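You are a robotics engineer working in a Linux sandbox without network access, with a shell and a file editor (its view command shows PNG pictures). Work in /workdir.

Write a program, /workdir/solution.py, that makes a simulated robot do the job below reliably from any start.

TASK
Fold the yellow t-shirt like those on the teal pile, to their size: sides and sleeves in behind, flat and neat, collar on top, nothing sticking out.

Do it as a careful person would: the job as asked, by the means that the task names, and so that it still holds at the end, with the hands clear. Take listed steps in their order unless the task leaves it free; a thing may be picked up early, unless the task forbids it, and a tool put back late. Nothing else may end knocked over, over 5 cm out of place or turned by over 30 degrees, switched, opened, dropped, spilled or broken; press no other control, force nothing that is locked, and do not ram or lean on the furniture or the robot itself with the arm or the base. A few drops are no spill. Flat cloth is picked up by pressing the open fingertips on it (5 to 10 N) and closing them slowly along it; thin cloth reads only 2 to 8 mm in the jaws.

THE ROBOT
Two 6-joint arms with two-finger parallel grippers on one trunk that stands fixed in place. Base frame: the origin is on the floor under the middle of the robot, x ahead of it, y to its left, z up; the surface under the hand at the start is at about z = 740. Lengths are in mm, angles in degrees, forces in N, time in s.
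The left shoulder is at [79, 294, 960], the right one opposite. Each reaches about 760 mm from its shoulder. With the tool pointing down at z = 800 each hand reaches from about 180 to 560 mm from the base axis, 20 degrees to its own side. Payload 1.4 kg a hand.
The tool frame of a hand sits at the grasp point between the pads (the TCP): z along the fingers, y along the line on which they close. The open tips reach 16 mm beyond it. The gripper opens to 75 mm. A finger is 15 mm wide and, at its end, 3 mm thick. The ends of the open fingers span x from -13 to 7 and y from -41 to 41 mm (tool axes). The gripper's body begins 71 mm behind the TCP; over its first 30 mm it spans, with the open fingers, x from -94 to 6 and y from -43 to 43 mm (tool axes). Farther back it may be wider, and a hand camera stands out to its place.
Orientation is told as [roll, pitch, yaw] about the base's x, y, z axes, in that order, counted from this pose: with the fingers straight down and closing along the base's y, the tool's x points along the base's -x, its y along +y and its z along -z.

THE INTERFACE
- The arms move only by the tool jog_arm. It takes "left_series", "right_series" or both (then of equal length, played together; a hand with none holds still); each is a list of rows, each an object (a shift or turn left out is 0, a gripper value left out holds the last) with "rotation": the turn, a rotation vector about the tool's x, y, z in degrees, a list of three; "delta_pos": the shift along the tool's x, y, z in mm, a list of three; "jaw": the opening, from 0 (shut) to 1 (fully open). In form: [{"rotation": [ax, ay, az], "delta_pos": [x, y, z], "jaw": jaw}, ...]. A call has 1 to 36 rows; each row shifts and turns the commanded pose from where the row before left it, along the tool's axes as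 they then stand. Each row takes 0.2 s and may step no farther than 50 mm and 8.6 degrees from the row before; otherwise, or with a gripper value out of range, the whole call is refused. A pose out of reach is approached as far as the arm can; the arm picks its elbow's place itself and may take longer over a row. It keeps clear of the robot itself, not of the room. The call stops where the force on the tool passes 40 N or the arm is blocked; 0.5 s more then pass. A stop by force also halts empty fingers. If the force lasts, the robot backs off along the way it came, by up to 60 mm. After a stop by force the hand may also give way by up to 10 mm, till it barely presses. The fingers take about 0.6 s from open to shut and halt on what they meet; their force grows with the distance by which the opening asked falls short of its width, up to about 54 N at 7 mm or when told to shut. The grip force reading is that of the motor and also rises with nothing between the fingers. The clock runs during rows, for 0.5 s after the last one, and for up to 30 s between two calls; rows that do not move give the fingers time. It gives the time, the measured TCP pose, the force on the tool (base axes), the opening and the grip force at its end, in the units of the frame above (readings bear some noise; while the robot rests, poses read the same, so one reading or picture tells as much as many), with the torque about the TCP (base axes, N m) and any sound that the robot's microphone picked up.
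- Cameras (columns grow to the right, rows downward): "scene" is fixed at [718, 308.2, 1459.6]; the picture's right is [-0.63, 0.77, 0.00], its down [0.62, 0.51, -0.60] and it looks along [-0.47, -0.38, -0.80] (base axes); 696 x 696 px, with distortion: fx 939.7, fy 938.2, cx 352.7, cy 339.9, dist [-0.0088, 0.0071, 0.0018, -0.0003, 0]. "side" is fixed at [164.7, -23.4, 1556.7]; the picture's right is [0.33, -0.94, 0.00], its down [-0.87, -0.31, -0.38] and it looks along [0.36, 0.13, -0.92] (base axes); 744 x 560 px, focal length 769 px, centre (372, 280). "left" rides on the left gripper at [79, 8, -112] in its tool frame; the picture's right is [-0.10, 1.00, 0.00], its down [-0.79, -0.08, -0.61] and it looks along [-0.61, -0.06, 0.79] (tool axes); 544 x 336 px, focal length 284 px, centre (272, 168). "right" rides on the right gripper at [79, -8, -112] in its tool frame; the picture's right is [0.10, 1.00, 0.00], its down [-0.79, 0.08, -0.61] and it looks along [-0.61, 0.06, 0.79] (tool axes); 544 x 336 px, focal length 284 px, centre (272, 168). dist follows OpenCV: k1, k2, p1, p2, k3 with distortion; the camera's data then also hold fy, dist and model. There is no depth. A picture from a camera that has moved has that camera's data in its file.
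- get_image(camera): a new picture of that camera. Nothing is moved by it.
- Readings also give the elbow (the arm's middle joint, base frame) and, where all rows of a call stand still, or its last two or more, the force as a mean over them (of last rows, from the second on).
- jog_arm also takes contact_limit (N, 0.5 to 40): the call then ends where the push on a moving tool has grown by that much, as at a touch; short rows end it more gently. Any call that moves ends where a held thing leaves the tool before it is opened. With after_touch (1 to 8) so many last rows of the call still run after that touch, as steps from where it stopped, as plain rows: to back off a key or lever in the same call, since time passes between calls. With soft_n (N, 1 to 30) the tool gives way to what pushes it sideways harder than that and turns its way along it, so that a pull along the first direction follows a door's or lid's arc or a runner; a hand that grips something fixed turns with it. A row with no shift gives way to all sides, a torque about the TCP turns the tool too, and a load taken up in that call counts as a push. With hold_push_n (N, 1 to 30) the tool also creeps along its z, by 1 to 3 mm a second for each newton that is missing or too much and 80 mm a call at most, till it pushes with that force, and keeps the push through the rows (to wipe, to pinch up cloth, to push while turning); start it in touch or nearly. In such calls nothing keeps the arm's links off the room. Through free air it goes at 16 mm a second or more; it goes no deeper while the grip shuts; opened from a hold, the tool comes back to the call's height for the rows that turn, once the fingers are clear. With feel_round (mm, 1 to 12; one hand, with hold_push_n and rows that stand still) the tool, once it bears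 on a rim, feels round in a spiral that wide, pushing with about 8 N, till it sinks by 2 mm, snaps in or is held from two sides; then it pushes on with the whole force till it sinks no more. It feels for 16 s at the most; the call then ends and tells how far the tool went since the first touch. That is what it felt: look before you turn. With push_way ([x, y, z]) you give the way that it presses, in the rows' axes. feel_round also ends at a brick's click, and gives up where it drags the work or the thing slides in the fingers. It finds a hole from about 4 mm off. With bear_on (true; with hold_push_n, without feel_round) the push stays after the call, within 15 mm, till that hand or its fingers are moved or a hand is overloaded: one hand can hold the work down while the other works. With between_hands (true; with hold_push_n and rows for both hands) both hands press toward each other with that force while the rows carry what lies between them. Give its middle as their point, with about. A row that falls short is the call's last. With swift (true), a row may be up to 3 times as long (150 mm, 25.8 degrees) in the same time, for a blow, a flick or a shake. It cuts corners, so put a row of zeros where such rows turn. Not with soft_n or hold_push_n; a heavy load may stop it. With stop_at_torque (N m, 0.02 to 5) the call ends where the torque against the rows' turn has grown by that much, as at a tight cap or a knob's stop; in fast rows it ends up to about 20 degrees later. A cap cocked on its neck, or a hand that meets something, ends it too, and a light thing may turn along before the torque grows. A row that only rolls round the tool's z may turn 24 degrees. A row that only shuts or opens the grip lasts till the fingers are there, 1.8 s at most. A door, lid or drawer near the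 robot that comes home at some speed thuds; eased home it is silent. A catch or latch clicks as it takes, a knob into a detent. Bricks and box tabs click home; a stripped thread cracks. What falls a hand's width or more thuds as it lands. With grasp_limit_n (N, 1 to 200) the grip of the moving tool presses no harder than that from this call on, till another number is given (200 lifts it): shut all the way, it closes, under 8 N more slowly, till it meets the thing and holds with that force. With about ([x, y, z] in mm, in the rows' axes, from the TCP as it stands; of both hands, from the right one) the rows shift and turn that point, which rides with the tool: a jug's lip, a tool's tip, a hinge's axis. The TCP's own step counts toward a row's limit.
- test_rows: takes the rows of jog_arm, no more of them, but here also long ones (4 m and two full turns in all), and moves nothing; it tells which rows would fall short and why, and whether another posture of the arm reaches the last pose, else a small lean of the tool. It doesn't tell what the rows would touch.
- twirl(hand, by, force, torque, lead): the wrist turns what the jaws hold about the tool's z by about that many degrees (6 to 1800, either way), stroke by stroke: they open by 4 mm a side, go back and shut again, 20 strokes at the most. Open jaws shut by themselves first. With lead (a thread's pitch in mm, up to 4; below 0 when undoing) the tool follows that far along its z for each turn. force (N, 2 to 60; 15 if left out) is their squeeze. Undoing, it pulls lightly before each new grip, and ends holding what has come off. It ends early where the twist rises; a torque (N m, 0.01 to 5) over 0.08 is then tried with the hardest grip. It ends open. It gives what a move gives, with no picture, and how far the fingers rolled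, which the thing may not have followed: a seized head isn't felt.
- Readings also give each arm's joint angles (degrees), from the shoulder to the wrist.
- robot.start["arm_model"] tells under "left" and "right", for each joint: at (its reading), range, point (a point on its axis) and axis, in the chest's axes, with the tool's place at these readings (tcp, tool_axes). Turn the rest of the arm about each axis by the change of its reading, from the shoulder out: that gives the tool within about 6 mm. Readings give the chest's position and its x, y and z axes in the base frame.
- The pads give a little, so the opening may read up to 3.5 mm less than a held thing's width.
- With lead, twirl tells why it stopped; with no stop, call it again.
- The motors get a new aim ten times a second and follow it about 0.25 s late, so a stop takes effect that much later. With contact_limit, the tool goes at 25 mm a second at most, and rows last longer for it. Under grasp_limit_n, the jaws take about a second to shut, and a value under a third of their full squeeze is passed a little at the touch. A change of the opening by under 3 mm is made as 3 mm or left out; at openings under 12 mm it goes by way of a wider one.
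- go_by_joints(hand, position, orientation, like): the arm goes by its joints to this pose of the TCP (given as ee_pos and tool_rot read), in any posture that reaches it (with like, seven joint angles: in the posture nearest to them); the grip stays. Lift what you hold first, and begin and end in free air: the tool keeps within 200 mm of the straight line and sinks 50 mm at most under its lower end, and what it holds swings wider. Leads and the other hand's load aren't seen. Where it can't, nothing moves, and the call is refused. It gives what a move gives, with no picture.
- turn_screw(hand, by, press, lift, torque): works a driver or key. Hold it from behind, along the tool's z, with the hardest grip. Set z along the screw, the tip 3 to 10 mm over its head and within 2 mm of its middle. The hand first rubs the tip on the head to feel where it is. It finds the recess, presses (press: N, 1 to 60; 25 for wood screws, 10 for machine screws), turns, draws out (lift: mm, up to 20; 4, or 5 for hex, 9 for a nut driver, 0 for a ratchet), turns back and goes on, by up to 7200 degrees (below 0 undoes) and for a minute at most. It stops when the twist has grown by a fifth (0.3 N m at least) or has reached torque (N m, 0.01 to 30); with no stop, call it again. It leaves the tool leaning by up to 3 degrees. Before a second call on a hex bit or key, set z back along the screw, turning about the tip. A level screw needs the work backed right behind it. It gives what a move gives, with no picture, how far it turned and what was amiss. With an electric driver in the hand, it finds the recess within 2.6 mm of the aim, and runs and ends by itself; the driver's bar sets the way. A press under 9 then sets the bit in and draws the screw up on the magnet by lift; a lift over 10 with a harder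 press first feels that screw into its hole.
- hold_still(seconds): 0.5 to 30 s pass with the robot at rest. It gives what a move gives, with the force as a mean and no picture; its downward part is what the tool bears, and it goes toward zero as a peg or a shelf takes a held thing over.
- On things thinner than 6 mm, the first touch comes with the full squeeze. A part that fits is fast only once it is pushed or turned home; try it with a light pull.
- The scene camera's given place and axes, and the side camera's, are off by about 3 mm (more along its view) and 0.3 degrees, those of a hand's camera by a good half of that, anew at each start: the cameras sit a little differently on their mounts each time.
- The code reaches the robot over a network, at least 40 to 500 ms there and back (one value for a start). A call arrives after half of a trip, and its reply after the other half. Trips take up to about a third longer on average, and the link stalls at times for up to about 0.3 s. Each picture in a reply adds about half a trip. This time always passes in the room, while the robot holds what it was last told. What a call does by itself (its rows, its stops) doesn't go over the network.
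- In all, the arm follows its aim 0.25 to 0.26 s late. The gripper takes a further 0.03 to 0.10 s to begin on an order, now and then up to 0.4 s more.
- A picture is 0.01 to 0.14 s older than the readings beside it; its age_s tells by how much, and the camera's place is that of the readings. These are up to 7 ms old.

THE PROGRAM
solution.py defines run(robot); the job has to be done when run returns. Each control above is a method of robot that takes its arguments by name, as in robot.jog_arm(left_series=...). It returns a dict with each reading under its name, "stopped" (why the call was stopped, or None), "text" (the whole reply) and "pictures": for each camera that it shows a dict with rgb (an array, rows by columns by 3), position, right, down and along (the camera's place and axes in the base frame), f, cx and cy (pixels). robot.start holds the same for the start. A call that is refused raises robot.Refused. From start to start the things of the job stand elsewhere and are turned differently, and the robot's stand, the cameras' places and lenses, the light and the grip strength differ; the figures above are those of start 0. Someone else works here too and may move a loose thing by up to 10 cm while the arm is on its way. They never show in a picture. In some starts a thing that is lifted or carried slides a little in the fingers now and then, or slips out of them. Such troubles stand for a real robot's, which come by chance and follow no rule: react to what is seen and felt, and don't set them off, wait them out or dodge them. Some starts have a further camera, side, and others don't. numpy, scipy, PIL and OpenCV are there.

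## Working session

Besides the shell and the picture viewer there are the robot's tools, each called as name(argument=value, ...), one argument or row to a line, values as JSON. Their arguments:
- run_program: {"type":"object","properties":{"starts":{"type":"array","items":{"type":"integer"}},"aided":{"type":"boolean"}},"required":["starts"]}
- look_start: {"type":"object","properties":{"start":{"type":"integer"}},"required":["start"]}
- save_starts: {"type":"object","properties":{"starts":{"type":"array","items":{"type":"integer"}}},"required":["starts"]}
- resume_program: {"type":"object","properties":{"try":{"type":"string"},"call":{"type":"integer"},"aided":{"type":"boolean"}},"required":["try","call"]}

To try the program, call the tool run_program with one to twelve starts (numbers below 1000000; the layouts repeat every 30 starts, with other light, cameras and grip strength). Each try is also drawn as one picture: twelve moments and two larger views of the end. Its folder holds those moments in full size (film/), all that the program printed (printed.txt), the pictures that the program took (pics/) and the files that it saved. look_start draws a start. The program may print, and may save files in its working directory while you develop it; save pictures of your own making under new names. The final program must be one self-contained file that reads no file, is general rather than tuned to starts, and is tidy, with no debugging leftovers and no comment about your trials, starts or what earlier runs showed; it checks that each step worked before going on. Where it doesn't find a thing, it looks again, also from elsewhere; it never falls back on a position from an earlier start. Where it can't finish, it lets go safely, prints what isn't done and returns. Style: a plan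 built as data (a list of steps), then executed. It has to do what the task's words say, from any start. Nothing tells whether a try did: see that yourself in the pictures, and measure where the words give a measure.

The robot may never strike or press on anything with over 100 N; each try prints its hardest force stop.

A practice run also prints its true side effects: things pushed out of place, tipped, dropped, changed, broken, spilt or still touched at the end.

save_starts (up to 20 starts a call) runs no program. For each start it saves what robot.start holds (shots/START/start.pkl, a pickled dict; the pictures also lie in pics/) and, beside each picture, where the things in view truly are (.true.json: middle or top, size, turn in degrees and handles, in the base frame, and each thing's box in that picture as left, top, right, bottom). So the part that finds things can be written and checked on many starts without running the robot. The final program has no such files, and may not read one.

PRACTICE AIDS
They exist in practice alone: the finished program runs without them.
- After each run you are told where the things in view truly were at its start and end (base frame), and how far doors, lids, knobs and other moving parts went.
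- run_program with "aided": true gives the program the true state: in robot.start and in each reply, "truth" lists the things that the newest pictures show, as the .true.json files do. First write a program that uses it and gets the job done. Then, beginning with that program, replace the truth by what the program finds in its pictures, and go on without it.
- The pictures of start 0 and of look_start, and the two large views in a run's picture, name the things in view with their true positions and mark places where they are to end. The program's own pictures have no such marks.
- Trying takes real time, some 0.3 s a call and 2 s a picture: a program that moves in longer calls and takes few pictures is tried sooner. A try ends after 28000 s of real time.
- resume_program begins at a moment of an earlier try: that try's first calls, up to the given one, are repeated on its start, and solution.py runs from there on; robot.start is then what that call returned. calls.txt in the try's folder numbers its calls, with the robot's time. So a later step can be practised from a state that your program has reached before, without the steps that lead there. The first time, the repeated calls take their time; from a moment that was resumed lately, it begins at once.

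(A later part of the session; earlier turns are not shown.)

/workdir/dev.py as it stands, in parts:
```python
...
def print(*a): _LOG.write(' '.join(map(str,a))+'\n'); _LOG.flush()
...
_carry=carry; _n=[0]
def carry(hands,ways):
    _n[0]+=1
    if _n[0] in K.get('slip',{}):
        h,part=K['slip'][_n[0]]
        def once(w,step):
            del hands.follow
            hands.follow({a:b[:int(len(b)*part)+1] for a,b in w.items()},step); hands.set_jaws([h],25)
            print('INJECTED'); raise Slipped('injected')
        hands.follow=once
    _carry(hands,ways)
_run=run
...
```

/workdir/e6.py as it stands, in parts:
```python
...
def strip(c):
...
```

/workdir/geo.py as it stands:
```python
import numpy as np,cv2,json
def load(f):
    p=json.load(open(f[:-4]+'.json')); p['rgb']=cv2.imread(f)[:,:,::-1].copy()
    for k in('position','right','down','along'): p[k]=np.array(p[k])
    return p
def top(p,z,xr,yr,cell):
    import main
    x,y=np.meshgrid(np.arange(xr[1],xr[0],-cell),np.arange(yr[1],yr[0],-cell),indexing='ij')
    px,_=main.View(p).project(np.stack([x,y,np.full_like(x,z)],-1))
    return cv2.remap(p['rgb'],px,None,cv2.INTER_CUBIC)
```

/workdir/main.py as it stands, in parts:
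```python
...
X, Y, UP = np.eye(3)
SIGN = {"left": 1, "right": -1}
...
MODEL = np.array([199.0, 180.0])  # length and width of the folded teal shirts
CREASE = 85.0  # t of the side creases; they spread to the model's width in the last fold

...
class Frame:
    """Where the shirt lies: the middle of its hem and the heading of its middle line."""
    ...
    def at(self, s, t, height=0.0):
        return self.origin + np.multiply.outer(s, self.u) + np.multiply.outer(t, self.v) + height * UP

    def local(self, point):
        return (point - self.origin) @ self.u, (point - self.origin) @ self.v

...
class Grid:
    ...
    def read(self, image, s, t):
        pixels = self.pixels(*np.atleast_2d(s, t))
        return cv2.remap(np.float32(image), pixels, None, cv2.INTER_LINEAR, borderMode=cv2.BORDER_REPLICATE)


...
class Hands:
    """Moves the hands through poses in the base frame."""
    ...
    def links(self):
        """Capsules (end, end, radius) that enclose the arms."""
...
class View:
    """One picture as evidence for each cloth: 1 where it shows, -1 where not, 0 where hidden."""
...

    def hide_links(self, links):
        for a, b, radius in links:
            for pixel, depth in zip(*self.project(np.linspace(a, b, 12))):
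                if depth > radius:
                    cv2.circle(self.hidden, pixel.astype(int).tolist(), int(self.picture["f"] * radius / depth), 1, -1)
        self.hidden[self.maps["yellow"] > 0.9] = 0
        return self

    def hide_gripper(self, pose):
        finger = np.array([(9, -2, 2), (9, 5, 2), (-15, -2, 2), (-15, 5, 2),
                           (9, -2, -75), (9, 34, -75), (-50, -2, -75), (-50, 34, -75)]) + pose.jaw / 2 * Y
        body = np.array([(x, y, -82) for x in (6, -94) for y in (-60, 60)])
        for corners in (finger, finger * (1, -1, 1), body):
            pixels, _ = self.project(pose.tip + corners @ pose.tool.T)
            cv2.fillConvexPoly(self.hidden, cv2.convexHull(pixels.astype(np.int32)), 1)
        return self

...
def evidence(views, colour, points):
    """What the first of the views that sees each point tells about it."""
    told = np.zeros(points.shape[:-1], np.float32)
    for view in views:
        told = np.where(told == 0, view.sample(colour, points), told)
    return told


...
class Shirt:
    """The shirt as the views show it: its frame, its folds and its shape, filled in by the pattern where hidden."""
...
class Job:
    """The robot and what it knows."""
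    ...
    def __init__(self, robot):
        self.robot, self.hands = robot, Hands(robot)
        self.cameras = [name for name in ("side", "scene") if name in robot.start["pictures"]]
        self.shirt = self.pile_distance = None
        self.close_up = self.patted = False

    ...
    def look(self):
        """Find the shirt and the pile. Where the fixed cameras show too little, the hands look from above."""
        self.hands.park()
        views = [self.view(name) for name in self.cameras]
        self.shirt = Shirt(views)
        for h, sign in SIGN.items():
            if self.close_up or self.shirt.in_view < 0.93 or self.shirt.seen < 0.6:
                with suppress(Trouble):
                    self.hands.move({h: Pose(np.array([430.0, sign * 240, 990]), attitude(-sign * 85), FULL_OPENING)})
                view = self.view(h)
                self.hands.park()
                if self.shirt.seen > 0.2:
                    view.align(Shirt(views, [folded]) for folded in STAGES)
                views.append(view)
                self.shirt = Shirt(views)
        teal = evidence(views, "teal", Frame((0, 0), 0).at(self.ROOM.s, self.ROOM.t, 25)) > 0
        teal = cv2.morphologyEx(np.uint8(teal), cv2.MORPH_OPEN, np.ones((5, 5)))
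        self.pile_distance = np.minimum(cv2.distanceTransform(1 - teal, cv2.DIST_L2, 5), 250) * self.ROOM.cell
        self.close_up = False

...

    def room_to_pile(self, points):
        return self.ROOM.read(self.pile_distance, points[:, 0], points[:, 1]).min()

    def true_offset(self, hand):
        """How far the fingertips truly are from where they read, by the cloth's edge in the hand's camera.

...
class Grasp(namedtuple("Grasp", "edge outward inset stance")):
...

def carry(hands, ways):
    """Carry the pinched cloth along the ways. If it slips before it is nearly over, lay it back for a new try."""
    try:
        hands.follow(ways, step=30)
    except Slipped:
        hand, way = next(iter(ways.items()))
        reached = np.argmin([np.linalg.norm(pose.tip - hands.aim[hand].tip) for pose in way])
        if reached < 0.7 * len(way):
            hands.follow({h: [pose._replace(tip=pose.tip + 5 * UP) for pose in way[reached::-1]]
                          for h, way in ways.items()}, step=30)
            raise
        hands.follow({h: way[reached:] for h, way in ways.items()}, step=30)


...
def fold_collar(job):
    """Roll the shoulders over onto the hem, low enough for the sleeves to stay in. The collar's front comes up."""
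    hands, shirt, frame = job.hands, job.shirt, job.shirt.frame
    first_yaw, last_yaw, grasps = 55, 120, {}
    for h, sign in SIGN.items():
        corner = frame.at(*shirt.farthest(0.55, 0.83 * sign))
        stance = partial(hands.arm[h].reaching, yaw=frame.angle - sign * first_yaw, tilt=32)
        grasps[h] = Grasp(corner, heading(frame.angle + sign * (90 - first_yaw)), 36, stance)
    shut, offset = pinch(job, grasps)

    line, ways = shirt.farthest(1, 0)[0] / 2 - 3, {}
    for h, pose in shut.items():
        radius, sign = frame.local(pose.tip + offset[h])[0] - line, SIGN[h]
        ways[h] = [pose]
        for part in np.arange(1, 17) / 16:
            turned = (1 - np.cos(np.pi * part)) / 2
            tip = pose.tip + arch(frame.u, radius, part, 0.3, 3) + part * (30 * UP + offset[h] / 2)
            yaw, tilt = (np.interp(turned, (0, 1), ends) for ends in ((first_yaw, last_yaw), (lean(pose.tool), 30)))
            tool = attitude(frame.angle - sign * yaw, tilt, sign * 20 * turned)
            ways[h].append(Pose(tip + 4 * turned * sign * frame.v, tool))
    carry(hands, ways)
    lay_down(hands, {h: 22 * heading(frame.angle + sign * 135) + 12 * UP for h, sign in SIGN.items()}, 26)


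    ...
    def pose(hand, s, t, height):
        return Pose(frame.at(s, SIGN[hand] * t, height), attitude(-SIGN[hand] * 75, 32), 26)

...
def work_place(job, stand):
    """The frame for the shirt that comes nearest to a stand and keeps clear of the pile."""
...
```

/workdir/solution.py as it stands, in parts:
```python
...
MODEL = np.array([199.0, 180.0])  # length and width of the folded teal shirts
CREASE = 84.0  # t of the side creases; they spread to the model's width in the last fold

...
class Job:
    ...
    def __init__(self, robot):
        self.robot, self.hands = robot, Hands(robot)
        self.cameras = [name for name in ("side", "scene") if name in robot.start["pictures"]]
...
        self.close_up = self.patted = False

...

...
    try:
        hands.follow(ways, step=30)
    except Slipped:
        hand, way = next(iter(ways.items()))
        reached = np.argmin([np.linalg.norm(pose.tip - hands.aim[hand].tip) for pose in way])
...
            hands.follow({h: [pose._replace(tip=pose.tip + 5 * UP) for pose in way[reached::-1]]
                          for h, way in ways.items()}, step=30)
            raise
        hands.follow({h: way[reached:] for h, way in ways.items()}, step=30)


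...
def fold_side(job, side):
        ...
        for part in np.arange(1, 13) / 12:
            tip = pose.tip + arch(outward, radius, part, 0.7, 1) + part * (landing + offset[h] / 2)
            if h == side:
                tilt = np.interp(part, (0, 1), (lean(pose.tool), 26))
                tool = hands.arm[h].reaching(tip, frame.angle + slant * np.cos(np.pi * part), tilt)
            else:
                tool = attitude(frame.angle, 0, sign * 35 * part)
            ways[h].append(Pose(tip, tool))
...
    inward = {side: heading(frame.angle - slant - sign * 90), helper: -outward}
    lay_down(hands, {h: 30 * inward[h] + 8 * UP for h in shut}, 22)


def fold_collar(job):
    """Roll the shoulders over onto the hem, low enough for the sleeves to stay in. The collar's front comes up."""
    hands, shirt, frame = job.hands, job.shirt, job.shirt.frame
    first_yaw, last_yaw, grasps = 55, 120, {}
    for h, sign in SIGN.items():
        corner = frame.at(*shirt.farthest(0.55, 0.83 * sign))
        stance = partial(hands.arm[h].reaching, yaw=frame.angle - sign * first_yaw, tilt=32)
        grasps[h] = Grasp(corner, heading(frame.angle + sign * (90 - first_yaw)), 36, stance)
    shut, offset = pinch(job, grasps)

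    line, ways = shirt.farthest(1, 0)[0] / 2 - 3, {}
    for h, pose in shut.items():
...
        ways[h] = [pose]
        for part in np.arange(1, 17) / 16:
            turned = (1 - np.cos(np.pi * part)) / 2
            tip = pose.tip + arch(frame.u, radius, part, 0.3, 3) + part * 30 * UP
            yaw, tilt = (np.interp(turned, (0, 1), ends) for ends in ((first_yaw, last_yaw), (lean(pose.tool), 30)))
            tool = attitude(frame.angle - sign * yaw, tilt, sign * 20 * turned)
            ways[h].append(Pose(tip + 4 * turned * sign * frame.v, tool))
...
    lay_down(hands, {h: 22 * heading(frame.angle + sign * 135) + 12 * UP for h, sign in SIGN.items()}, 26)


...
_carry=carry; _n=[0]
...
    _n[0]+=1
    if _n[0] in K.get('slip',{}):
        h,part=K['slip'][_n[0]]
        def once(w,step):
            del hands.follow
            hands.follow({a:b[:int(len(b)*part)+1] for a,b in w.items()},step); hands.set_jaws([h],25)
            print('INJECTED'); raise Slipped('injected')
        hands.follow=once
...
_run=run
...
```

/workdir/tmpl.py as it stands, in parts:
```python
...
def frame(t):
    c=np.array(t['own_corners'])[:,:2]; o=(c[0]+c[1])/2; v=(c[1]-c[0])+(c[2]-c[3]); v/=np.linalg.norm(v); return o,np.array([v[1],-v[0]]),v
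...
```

```bash
cd /workdir && cat > skew.py <<'E'
import re,glob,sys,numpy as np
R=[];N=[]
for d in sorted(glob.glob('/workdir/runs/'+sys.argv[1]+'_*')):
    T=None;prev=None;off={};pin={};land={};cmd={}
    for l in open(d+'/log.txt'):
        m=re.search(r'TRUTH top (\S+) c (\[.*?\]) (\[\[.*\]\]) (\[.*\])',l)
        if m: T=(np.array(eval(m[3])),np.array(eval(m[4])))
        m=re.search(r'OFFSET (\w+) \S+ (\[.*?\])',l)
        if m: off[m[1][0]]=np.array(eval(m[2]))
        m=re.search(r'\] (\w+):\d+ (\w) cmd=(\[.*?\]) tip=(\[.*?\])',l)
        if m and m[1]=='pinch': pin[m[2]]=np.array(eval(m[4]))
        if m and m[1] in('carry','fold_collar'): land[m[2]]=np.array(eval(m[4]))
        m=re.search(r'LOOK \((.*?)\) (\[.*?\]) (\S+)',l)
        if m:
            st=''.join(x.strip(" '")[:1] for x in m[1].split(','))
            if st=='lrc' and prev and prev[0]=='lr' and T:
                a,b=prev[1],T; h0,h1=a[0][:2,:2],b[0][:2,:2]
                ang=lambda h:np.degrees(np.arctan2(*(h[1]-h[0])[::-1]))-90
                th=np.radians(prev[2]); u=np.array([np.cos(th),np.sin(th)]); v=np.array([-u[1],u[0]])
                fa=(float(m[3])+90)%180-90
                D=lambda q,w:(q['l'][:2]-q['r'][:2])@w; S=lambda q,w:(q['l'][:2]+q['r'][:2])@w/2
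                o=np.array(prev[3])
                R.append([ang(h1)-ang(h0),fa-prev[2],D(pin,u),D(off,u),D(land,u),D(off,v),S(off,v),S(off,u),pin['l'][2]-pin['r'][2],land['l'][2]-land['r'][2],(h1.mean(0)-h0.mean(0))@v,(b[1][:2]-a[1][:2])@v,S(pin,v)-o@v,S(land,v)-o@v,(h1.mean(0)-h0.mean(0))@u]); N.append(d[14:])
            prev=(st,T,float(m[3]),eval(m[2]))
R=np.array(R); names='turn fturn dpin doff dland doffv soffv soffu dzpin dzland hemv neckv spinv slandv hemu'.split(); C=dict(zip(names,R.T))
ok=(abs(C['doff'])<20)&(abs(C['turn'])<15); print(len(R),ok.sum())
def reg(y,xs):
    A=np.column_stack([C[x][ok] for x in xs]+[np.ones(ok.sum())]); Y=C[y][ok]; c,*_=np.linalg.lstsq(A,Y,rcond=None); r=Y-A@c
    se=np.sqrt(np.diag(np.linalg.inv(A.T@A))*r.var())
    print(y,'sd %.2f -> %.2f:'%(Y.std(),r.std()),', '.join('%s %.2f±%.2f'%t for t in zip(xs+['1'],c,se)))
if __name__=='__main__':
    print({k:round(C[k][ok].std(),1) for k in names})
    for y in('turn','fturn'):
        reg(y,['dpin','doff']); reg(y,['dland']); reg(y,['dpin','doff','dland']); reg(y,['dpin','doff','soffv','dzpin'])
    reg('dland',['dpin','doff']); reg('neckv',['soffv','spinv','doff','dpin']); reg('hemv',['soffv','doff','dpin']); reg('hemu',['soffu'])
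E
python3 skew.py '02[2-9]'
```

```text
70 69
{'turn': np.float64(2.8), 'fturn': np.float64(2.9), 'dpin': np.float64(8.4), 'doff': np.float64(5.3), 'dland': np.float64(7.6), 'doffv': np.float64(7.4), 'soffv': np.float64(4.1), 'soffu': np.float64(3.2), 'dzpin': np.float64(7.1), 'dzland': np.float64(7.6), 'hemv': np.float64(4.5), 'neckv': np.float64(5.1), 'spinv': np.float64(3.9), 'slandv': np.float64(2.7), 'hemu': np.float64(7.7)}
turn sd 2.77 -> 2.36: dpin -0.06±0.04, doff 0.21±0.06, 1 0.50±0.29
turn sd 2.77 -> 2.75: dland -0.04±0.04, 1 0.63±0.34
turn sd 2.77 -> 2.31: dpin -0.34±0.16, doff -0.20±0.25, dland -0.30±0.18, 1 0.51±0.28
turn sd 2.77 -> 2.28: dpin -0.10±0.04, doff 0.32±0.08, soffv -0.35±0.17, dzpin 0.09±0.07, 1 0.34±0.29
fturn sd 2.92 -> 2.01: dpin -0.10±0.03, doff 0.30±0.05, 1 0.24±0.25
fturn sd 2.92 -> 2.90: dland -0.04±0.05, 1 0.41±0.35
fturn sd 2.92 -> 2.00: dpin -0.18±0.14, doff 0.18±0.21, dland -0.09±0.15, 1 0.24±0.24
fturn sd 2.92 -> 1.99: dpin -0.11±0.03, doff 0.36±0.07, soffv -0.17±0.14, dzpin 0.06±0.06, 1 0.17±0.25
dland sd 7.61 -> 1.57: dpin -0.90±0.03, doff -1.34±0.04, 1 0.01±0.19
neckv sd 5.09 -> 3.91: soffv 0.53±0.24, spinv 0.21±0.22, doff -0.59±0.12, dpin 0.18±0.07, 1 0.84±0.49
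hemv sd 4.50 -> 4.34: soffv 0.15±0.17, doff -0.27±0.13, dpin -0.00±0.07, 1 -0.29±0.55
hemu sd 7.74 -> 7.66: soffu -0.35±0.29, 1 0.59±1.02
```

```bash
cd /workdir && sed -i 's|(h1.mean(0)-h0.mean(0))@u\]); N|(h1.mean(0)-h0.mean(0))@u,(b[1][:2]-h0.mean(0))@u,(b[1][:2]-h1.mean(0))@u,S(pin,u)-o@u,S(land,u)-o@u,S(land,u)-h0.mean(0)@u,(a[1][:2]-h0.mean(0))@u,(h0.mean(0)-o)@u]); N|; s|slandv hemu|slandv hemu neck0 neck1 spinu slandu slandh len camerr|' skew.py && python3 - <<'E'
import sys; sys.argv=['','02[569]']
exec(open('/workdir/skew.py').read().replace("__name__=='__main__'","False"))
print({k:(round(C[k][ok].mean(),1),round(C[k][ok].std(),1)) for k in('neck0','neck1','hemu','spinu','slandu','soffu','camerr')})
for y in('neck0','neck1','hemu'):
    reg(y,['soffu','spinu']); reg(y,['slandu']); reg(y,['slandu','soffu','spinu'])
reg('slandu',['soffu','spinu'])
reg('fturn',['dpin','doff']); reg('turn',['dpin','doff']);reg('neckv',['soffv','spinv','doff','dpin'])
E
```

```text
34 33
{'neck0': (np.float64(-10.0), np.float64(6.3)), 'neck1': (np.float64(-7.2), np.float64(8.7)), 'hemu': (np.float64(-2.8), np.float64(6.2)), 'spinu': (np.float64(352.1), np.float64(5.4)), 'slandu': (np.float64(33.2), np.float64(4.1)), 'soffu': (np.float64(1.9), np.float64(3.1)), 'camerr': (np.float64(7.8), np.float64(2.9))}
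neck0 sd 6.26 -> 6.01: soffu -0.63±0.44, spinu -0.07±0.25, 1 15.32±89.86
neck0 sd 6.26 -> 6.06: slandu 0.39±0.26, 1 -22.91±8.68
neck0 sd 6.26 -> 5.79: slandu 0.80±0.49, soffu 0.40±0.76, spinu 0.57±0.46, 1 -236.27±176.70
neck1 sd 8.75 -> 8.48: soffu -0.78±0.62, spinu -0.10±0.36, 1 28.72±126.69
neck1 sd 8.75 -> 8.35: slandu 0.64±0.36, 1 -28.54±11.96
neck1 sd 8.75 -> 7.83: slandu 1.58±0.66, soffu 1.26±1.03, spinu 1.16±0.62, 1 -470.46±239.06
hemu sd 6.19 -> 6.17: soffu 0.15±0.45, spinu 0.03±0.26, 1 -13.40±92.22
hemu sd 6.19 -> 6.10: slandu -0.25±0.26, 1 5.62±8.74
hemu sd 6.19 -> 5.96: slandu -0.79±0.50, soffu -0.86±0.78, spinu -0.59±0.47, 1 234.18±181.93
slandu sd 4.06 -> 2.06: soffu -1.29±0.15, spinu -0.79±0.09, 1 315.13±30.77
fturn sd 3.27 -> 1.93: dpin -0.10±0.04, doff 0.33±0.06, 1 0.42±0.35
turn sd 3.45 -> 2.63: dpin -0.12±0.06, doff 0.24±0.08, 1 0.46±0.48
neckv sd 4.46 -> 3.34: soffv 0.53±0.28, spinv 0.02±0.25, doff -0.57±0.12, dpin 0.08±0.08, 1 0.44±0.62
```

```bash
cd /workdir && cat > sidereg.py <<'E'
import re,glob,sys,numpy as np
R=[]
for d in sorted(glob.glob('/workdir/runs/'+sys.argv[1]+'_*')):
    txt=open(d+'/log.txt').read()
    if 'INJ' in txt or 'noside' in txt: continue
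    prev=None;off={};pin={};land={};T=None
    for l in txt.split('\n'):
        m=re.search(r'TRUTH top (\S+) c (\[.*?\]) (\[\[.*\]\]) (\[.*\])',l)
        if m: T=(np.array(eval(m[3])),np.array(eval(m[4])))
        m=re.search(r'OFFSET (\w+) \S+ (\[.*?\])',l)
        if m: off[m[1][0]]=np.array(eval(m[2]))
        m=re.search(r'\] (\w+):\d+ (\w) cmd=(\[.*?\]) tip=(\[.*?\])',l)
        if m and m[1]=='pinch': pin[m[2]]=np.array(eval(m[4]))
        if m and m[1] in('carry','fold_side'): land[m[2]]=np.array(eval(m[4]))
        m=re.search(r'LOOK \((.*?)\) (\[.*?\]) (\S+).*L (\[.*?\]) R (\[.*?\])',l)
        if m:
            st=''.join(x.strip(" '")[:1] for x in m[1].split(',')); L,Rr=np.array(eval(m[4])),np.array(eval(m[5]))
            if prev and (prev[0],st) in(('','r'),('r','lr')):
                sg=-1 if st=='r' else 1; c,h=('r','l') if sg<0 else('l','r')
                th=np.radians(prev[2]); u=np.array([np.cos(th),np.sin(th)]); w=sg*np.array([-u[1],u[0]]); o=np.array(prev[3])
                keep=prev[4] if sg<0 else prev[5]
                W=L+Rr-keep   # the new crease from the old middle line
                a,b=prev[1],T; ic=0 if sg<0 else 1
                # true landing of the hem corner and cuff corner, measured from the untouched side
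                hemt=(b[0][ic,:2]-a[0][ic,:2]-(b[0][1-ic,:2]-a[0][1-ic,:2]))@w
                j=3 if sg<0 else 2
                cuf=(b[0][j,:2]-a[0][j,:2]-(b[1][:2]-a[1][:2]))
                R.append([sg,W[0],W[1],W[2],W[3],W[4],off[h]@w,off[h]@u,off[c]@w,off[c]@u,(pin[h][:2]-o)@w,(pin[c][:2]-o)@w,(land[h][:2]-o)@w,(land[c][:2]-o)@w,hemt,cuf@w,cuf@u,keep[0],keep[3]])
            prev=(st,T,float(m[3]),eval(m[2]),L,Rr)
R=np.array(R); names='sg w0 w1 w2 w3 w4 how hou cow cou hp cp hl cl hemt cufw cufu k0 k3'.split(); C=dict(zip(names,R.T))
def reg(y,xs,ok):
    A=np.column_stack([C[x][ok] for x in xs]+[np.ones(ok.sum())]); Y=C[y][ok]; c,*_=np.linalg.lstsq(A,Y,rcond=None); r=Y-A@c
    se=np.sqrt(np.diag(np.linalg.inv(A.T@A))*r.var())
    print(y,'mean %.1f sd %.2f -> %.2f:'%(Y.mean(),Y.std(),r.std()),', '.join('%s %.2f±%.2f'%t for t in zip(xs,c,se)))
ok=(abs(C['w0']-85)<20)&(abs(C['w3']-85)<20); print(len(R),ok.sum())
C['hP']=C['hp']+C['how']; C['cP']=C['cp']+C['cow']
reg('w0',['how','hP','cow','sg'],ok); reg('w1',['how','cow','cou','sg'],ok); reg('w2',['how','cow','cou','sg'],ok); reg('w3',['cow','cP','cou','sg'],ok); reg('w4',['cow','cP','cou','sg'],ok); reg('hemt',['how','hP','sg'],ok); reg('cufu',['cou','cow'],ok)
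E
python3 sidereg.py '02[1-9]'
```

```text
142 141
w0 mean 82.5 sd 5.10 -> 4.18: how 0.08±0.04, hP -0.39±0.10, cow 0.15±0.09, sg 1.98±0.37
w1 mean 84.3 sd 4.63 -> 4.11: how 0.05±0.03, cow -0.03±0.09, cou -0.15±0.07, sg 2.09±0.35
w2 mean 83.8 sd 6.01 -> 5.03: how 0.02±0.04, cow -0.09±0.11, cou -0.47±0.09, sg 2.76±0.43
w3 mean 87.1 sd 5.57 -> 5.28: cow 0.11±0.15, cP -0.08±0.15, cou -0.30±0.09, sg 0.89±0.50
w4 mean 86.6 sd 5.91 -> 5.57: cow 0.06±0.16, cP -0.23±0.16, cou -0.37±0.09, sg 0.03±0.53
hemt mean -113.1 sd 11.81 -> 9.72: how 0.25±0.08, hP -1.45±0.23, sg 2.44±0.85
cufu mean 2.0 sd 7.34 -> 7.14: cou -0.25±0.12, cow -0.35±0.15
```

```bash
cd /workdir && python3 - <<'E'
s=open('main.py').read()
def rep(a,b,n=1):
    global s
    assert s.count(a)==n,(a,s.count(a))
    s=s.replace(a,b)
rep('''        radius, sign = frame.local(pose.tip + offset[h])[0] - line, SIGN[h]
''','''        radius, sign = frame.local(pose.tip + offset[h] / 3)[0] - line, SIGN[h]
''')
rep("part, 0.3, 3) + part * (30 * UP + offset[h] / 2)","part, 0.3, 3) + part * 30 * UP")
rep("CREASE = 85.0","CREASE = 84.0")
a=s.index('    def hide_links(self, links):'); b=s.index('    def hide_gripper(')
s=s[:a]+'''    def hide_links(self, links):
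        p = self.picture
        rows, columns = np.indices(self.hidden.shape)[:, 2::4, 2::4]
        rays = np.stack([columns - p["cx"], rows - p["cy"], np.full(rows.shape, p["f"])], -1) @ self.axes.T
        rays /= np.linalg.norm(rays, axis=-1, keepdims=True)
        blocked = np.zeros(rows.shape, np.uint8)
        for a, b, radius in links:
            balls = np.linspace(a, b, 12) - p["position"]
            blocked |= np.any(np.maximum(rays @ balls.T, 0) ** 2 > np.sum(balls ** 2, 1) - radius ** 2, -1)
        self.hidden = cv2.resize(blocked, self.hidden.shape[::-1], interpolation=cv2.INTER_NEAREST)
        self.hidden[self.maps["yellow"] > 0.9] = 0
        return self

'''+s[b:]
rep('''        self.shirt = self.pile_distance = None
''','''        self.shirt, self.teal = None, np.zeros(self.ROOM.s.shape)
''')
rep('''        teal = evidence(views, "teal", Frame((0, 0), 0).at(self.ROOM.s, self.ROOM.t, 25)) > 0
        teal = cv2.morphologyEx(np.uint8(teal), cv2.MORPH_OPEN, np.ones((5, 5)))
        self.pile_distance = np.minimum(cv2.distanceTransform(1 - teal, cv2.DIST_L2, 5), 250) * self.ROOM.cell
''','''        teal = evidence(views, "teal", Frame((0, 0), 0).at(self.ROOM.s, self.ROOM.t, 25))
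        self.teal = np.where(teal == 0, self.teal, teal)
''')
rep('''    def room_to_pile(self, points):
        return self.ROOM.read(self.pile_distance, points[:, 0], points[:, 1]).min()
''','''    def room_to_pile(self, points):
        pile = cv2.morphologyEx(np.uint8(self.teal > 0), cv2.MORPH_OPEN, np.ones((5, 5)))
        distance = np.minimum(cv2.distanceTransform(1 - pile, cv2.DIST_L2, 5), 250) * self.ROOM.cell
        return self.ROOM.read(distance, points[:, 0], points[:, 1]).min()
''')
rep('''def carry(hands, ways):
    """Carry the pinched cloth along the ways. If it slips before it is nearly over, lay it back for a new try."""
''','''def carry(hands, ways, over):
    """Carry the pinched cloth along the ways. If it slips before this share of them, lay it back for a new try."""
''')
rep("if reached < 0.7 * len(way):","if reached < over * len(way):")
rep('''    carry(hands, ways)
    inward''','''    carry(hands, ways, over=0.45)
    inward''')
rep('''    carry(hands, ways)
    lay_down''','''    carry(hands, ways, over=0.7)
    lay_down''')
open('main.py','w').write(s)
d=open('dev.py').read().replace('def carry(hands,ways):','def carry(hands,ways,over):').replace('_carry(hands,ways)','_carry(hands,ways,over)')
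open('dev.py','w').write(d)
E
cat > t4.py <<'E'
import pickle,glob,re,numpy as np,cv2,time,sys
import main as M
from geo import load
class R: Refused=Exception
T=[]
for d in sorted(glob.glob('runs/02[569]_*')):
    i=int(re.search(r'start(\d+)',d)[1])
    if any(t[0]==i for t in T): continue
    rb=R(); rb.start=pickle.load(open(f'shots/{i}/start.pkl','rb')); rec=pickle.load(open(d+'/rec.pkl','rb'))
    H=M.Hands(rb); H.reading=[x for x in rec if x[1]=='park'][0][2]
    f={n:sorted(glob.glob(d+f'/pics/*{n}.png'))[1] for n in('side','scene')}
    t0=time.process_time(); V=[M.View(load(f[n])).hide_links(H.links()) for n in f]; dt=time.process_time()-t0
    sh=M.Shirt(V); out=[]
    for v in V:
        s1=M.Shirt([v]); out.append('%s in %.2f seen %.2f'%(len(s1.folded),s1.in_view,s1.seen))
    J=M.Job.__new__(M.Job); J.shirt=sh; J.teal=M.evidence(V,'teal',M.Frame((0,0),0).at(J.ROOM.s,J.ROOM.t,25)); t0=time.process_time(); wp=M.work_place(J,'right'); dw=time.process_time()-t0
    print(i,sh.folded,'in %.2f like %.3f'%(sh.in_view,sh.likeness),out,'teal',int((J.teal>0).sum()*16/100),'place',wp.origin[1],'%.2f %.2f'%(dt,dw))
    im=V[1].picture['rgb'].copy(); im[V[1].hidden>0]//=3; T.append((i,cv2.resize(im,(150,150))))
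T=[t[1] for t in T]
while len(T)%11: T.append(T[0]*0)
cv2.imwrite('view/z.png',np.vstack([np.hstack(T[k:k+11]) for k in range(0,len(T),11)])[:,:,::-1])
E
python3 t4.py
```

```text
13 () in 1.00 like 0.986 ['0 in 1.00 seen 0.99', '0 in 0.77 seen 0.76'] teal 155 place 8.0 0.08 0.03
14 () in 1.00 like 0.986 ['0 in 1.00 seen 0.99', '0 in 0.80 seen 0.80'] teal 347 place 8.0 0.07 0.03
15 () in 1.00 like 0.984 ['0 in 1.00 seen 1.00', '0 in 0.72 seen 0.71'] teal 326 place 8.0 0.07 0.03
17 () in 1.00 like 0.984 ['0 in 1.00 seen 0.99', '0 in 0.71 seen 0.71'] teal 159 place 8.0 0.08 0.03
18 () in 1.00 like 0.985 ['0 in 1.00 seen 1.00', '0 in 0.75 seen 0.74'] teal 179 place 8.0 0.07 0.03
23 () in 1.00 like 0.980 ['0 in 1.00 seen 0.98', '0 in 0.66 seen 0.66'] teal 224 place 8.0 0.07 0.03
25 () in 1.00 like 0.984 ['0 in 1.00 seen 0.99', '0 in 0.84 seen 0.84'] teal 344 place 8.0 0.07 0.03
27 () in 1.00 like 0.984 ['0 in 1.00 seen 0.99', '0 in 0.76 seen 0.75'] teal 319 place 8.0 0.07 0.03
28 () in 1.00 like 0.985 ['0 in 1.00 seen 0.99', '0 in 0.74 seen 0.73'] teal 321 place 8.0 0.07 0.03
39 () in 1.00 like 0.987 ['0 in 1.00 seen 0.99', '0 in 0.80 seen 0.80'] teal 340 place 8.0 0.07 0.03
4 () in 0.94 like 0.971 ['0 in 0.78 seen 0.78', '0 in 0.85 seen 0.84'] teal 310 place 8.0 0.07 0.03
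5 () in 1.00 like 0.987 ['0 in 0.96 seen 0.96', '0 in 0.83 seen 0.83'] teal 377 place 8.0 0.08 0.03
0 () in 1.00 like 0.986 ['0 in 1.00 seen 1.00', '0 in 0.71 seen 0.71'] teal 173 place 48.0 0.08 0.03
1 () in 1.00 like 0.984 ['0 in 1.00 seen 0.99', '0 in 0.90 seen 0.89'] teal 336 place 8.0 0.08 0.03
10 () in 1.00 like 0.988 ['0 in 1.00 seen 0.99', '0 in 0.73 seen 0.72'] teal 149 place 8.0 0.07 0.03
12 () in 1.00 like 0.986 ['0 in 1.00 seen 0.99', '0 in 0.86 seen 0.85'] teal 323 place 8.0 0.08 0.03
16 () in 1.00 like 0.988 ['0 in 1.00 seen 0.99', '0 in 0.80 seen 0.79'] teal 105 place 108.0 0.08 0.03
19 () in 1.00 like 0.984 ['0 in 1.00 seen 0.99', '0 in 0.68 seen 0.68'] teal 321 place 43.0 0.08 0.03
2 () in 1.00 like 0.985 ['0 in 1.00 seen 0.99', '0 in 0.82 seen 0.81'] teal 139 place 8.0 0.08 0.03
21 () in 0.89 like 0.985 ['0 in 0.78 seen 0.77', '0 in 0.56 seen 0.55'] teal 313 place 8.0 0.08 0.03
6 () in 1.00 like 0.983 ['0 in 1.00 seen 0.99', '0 in 0.99 seen 0.98'] teal 325 place 13.0 0.07 0.03
7 () in 1.00 like 0.985 ['0 in 1.00 seen 1.00', '0 in 0.91 seen 0.91'] teal 181 place 8.0 0.08 0.03
8 () in 1.00 like 0.986 ['0 in 1.00 seen 0.99', '0 in 0.71 seen 0.70'] teal 309 place 8.0 0.07 0.03
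9 () in 0.96 like 0.987 ['0 in 0.94 seen 0.94', '0 in 0.65 seen 0.65'] teal 22 place 8.0 0.07 0.03
11 () in 1.00 like 0.987 ['0 in 1.00 seen 0.99', '0 in 0.90 seen 0.90'] teal 159 place 8.0 0.07 0.03
20 () in 1.00 like 0.984 ['0 in 1.00 seen 0.99', '0 in 0.91 seen 0.90'] teal 356 place 8.0 0.08 0.03
22 () in 1.00 like 0.981 ['0 in 1.00 seen 0.98', '0 in 0.04 seen 0.04'] teal 278 place 38.0 0.07 0.03
24 () in 1.00 like 0.987 ['0 in 1.00 seen 0.99', '0 in 0.80 seen 0.79'] teal 315 place 8.0 0.07 0.03
26 () in 1.00 like 0.976 ['0 in 1.00 seen 0.98', '0 in 0.88 seen 0.82'] teal 317 place 8.0 0.07 0.03
29 () in 1.00 like 0.987 ['0 in 1.00 seen 0.99', '0 in 1.00 seen 0.99'] teal 333 place 48.0 0.07 0.03
3 () in 1.00 like 0.982 ['0 in 1.00 seen 0.99', '0 in 0.72 seen 0.71'] teal 325 place 8.0 0.07 0.03
```

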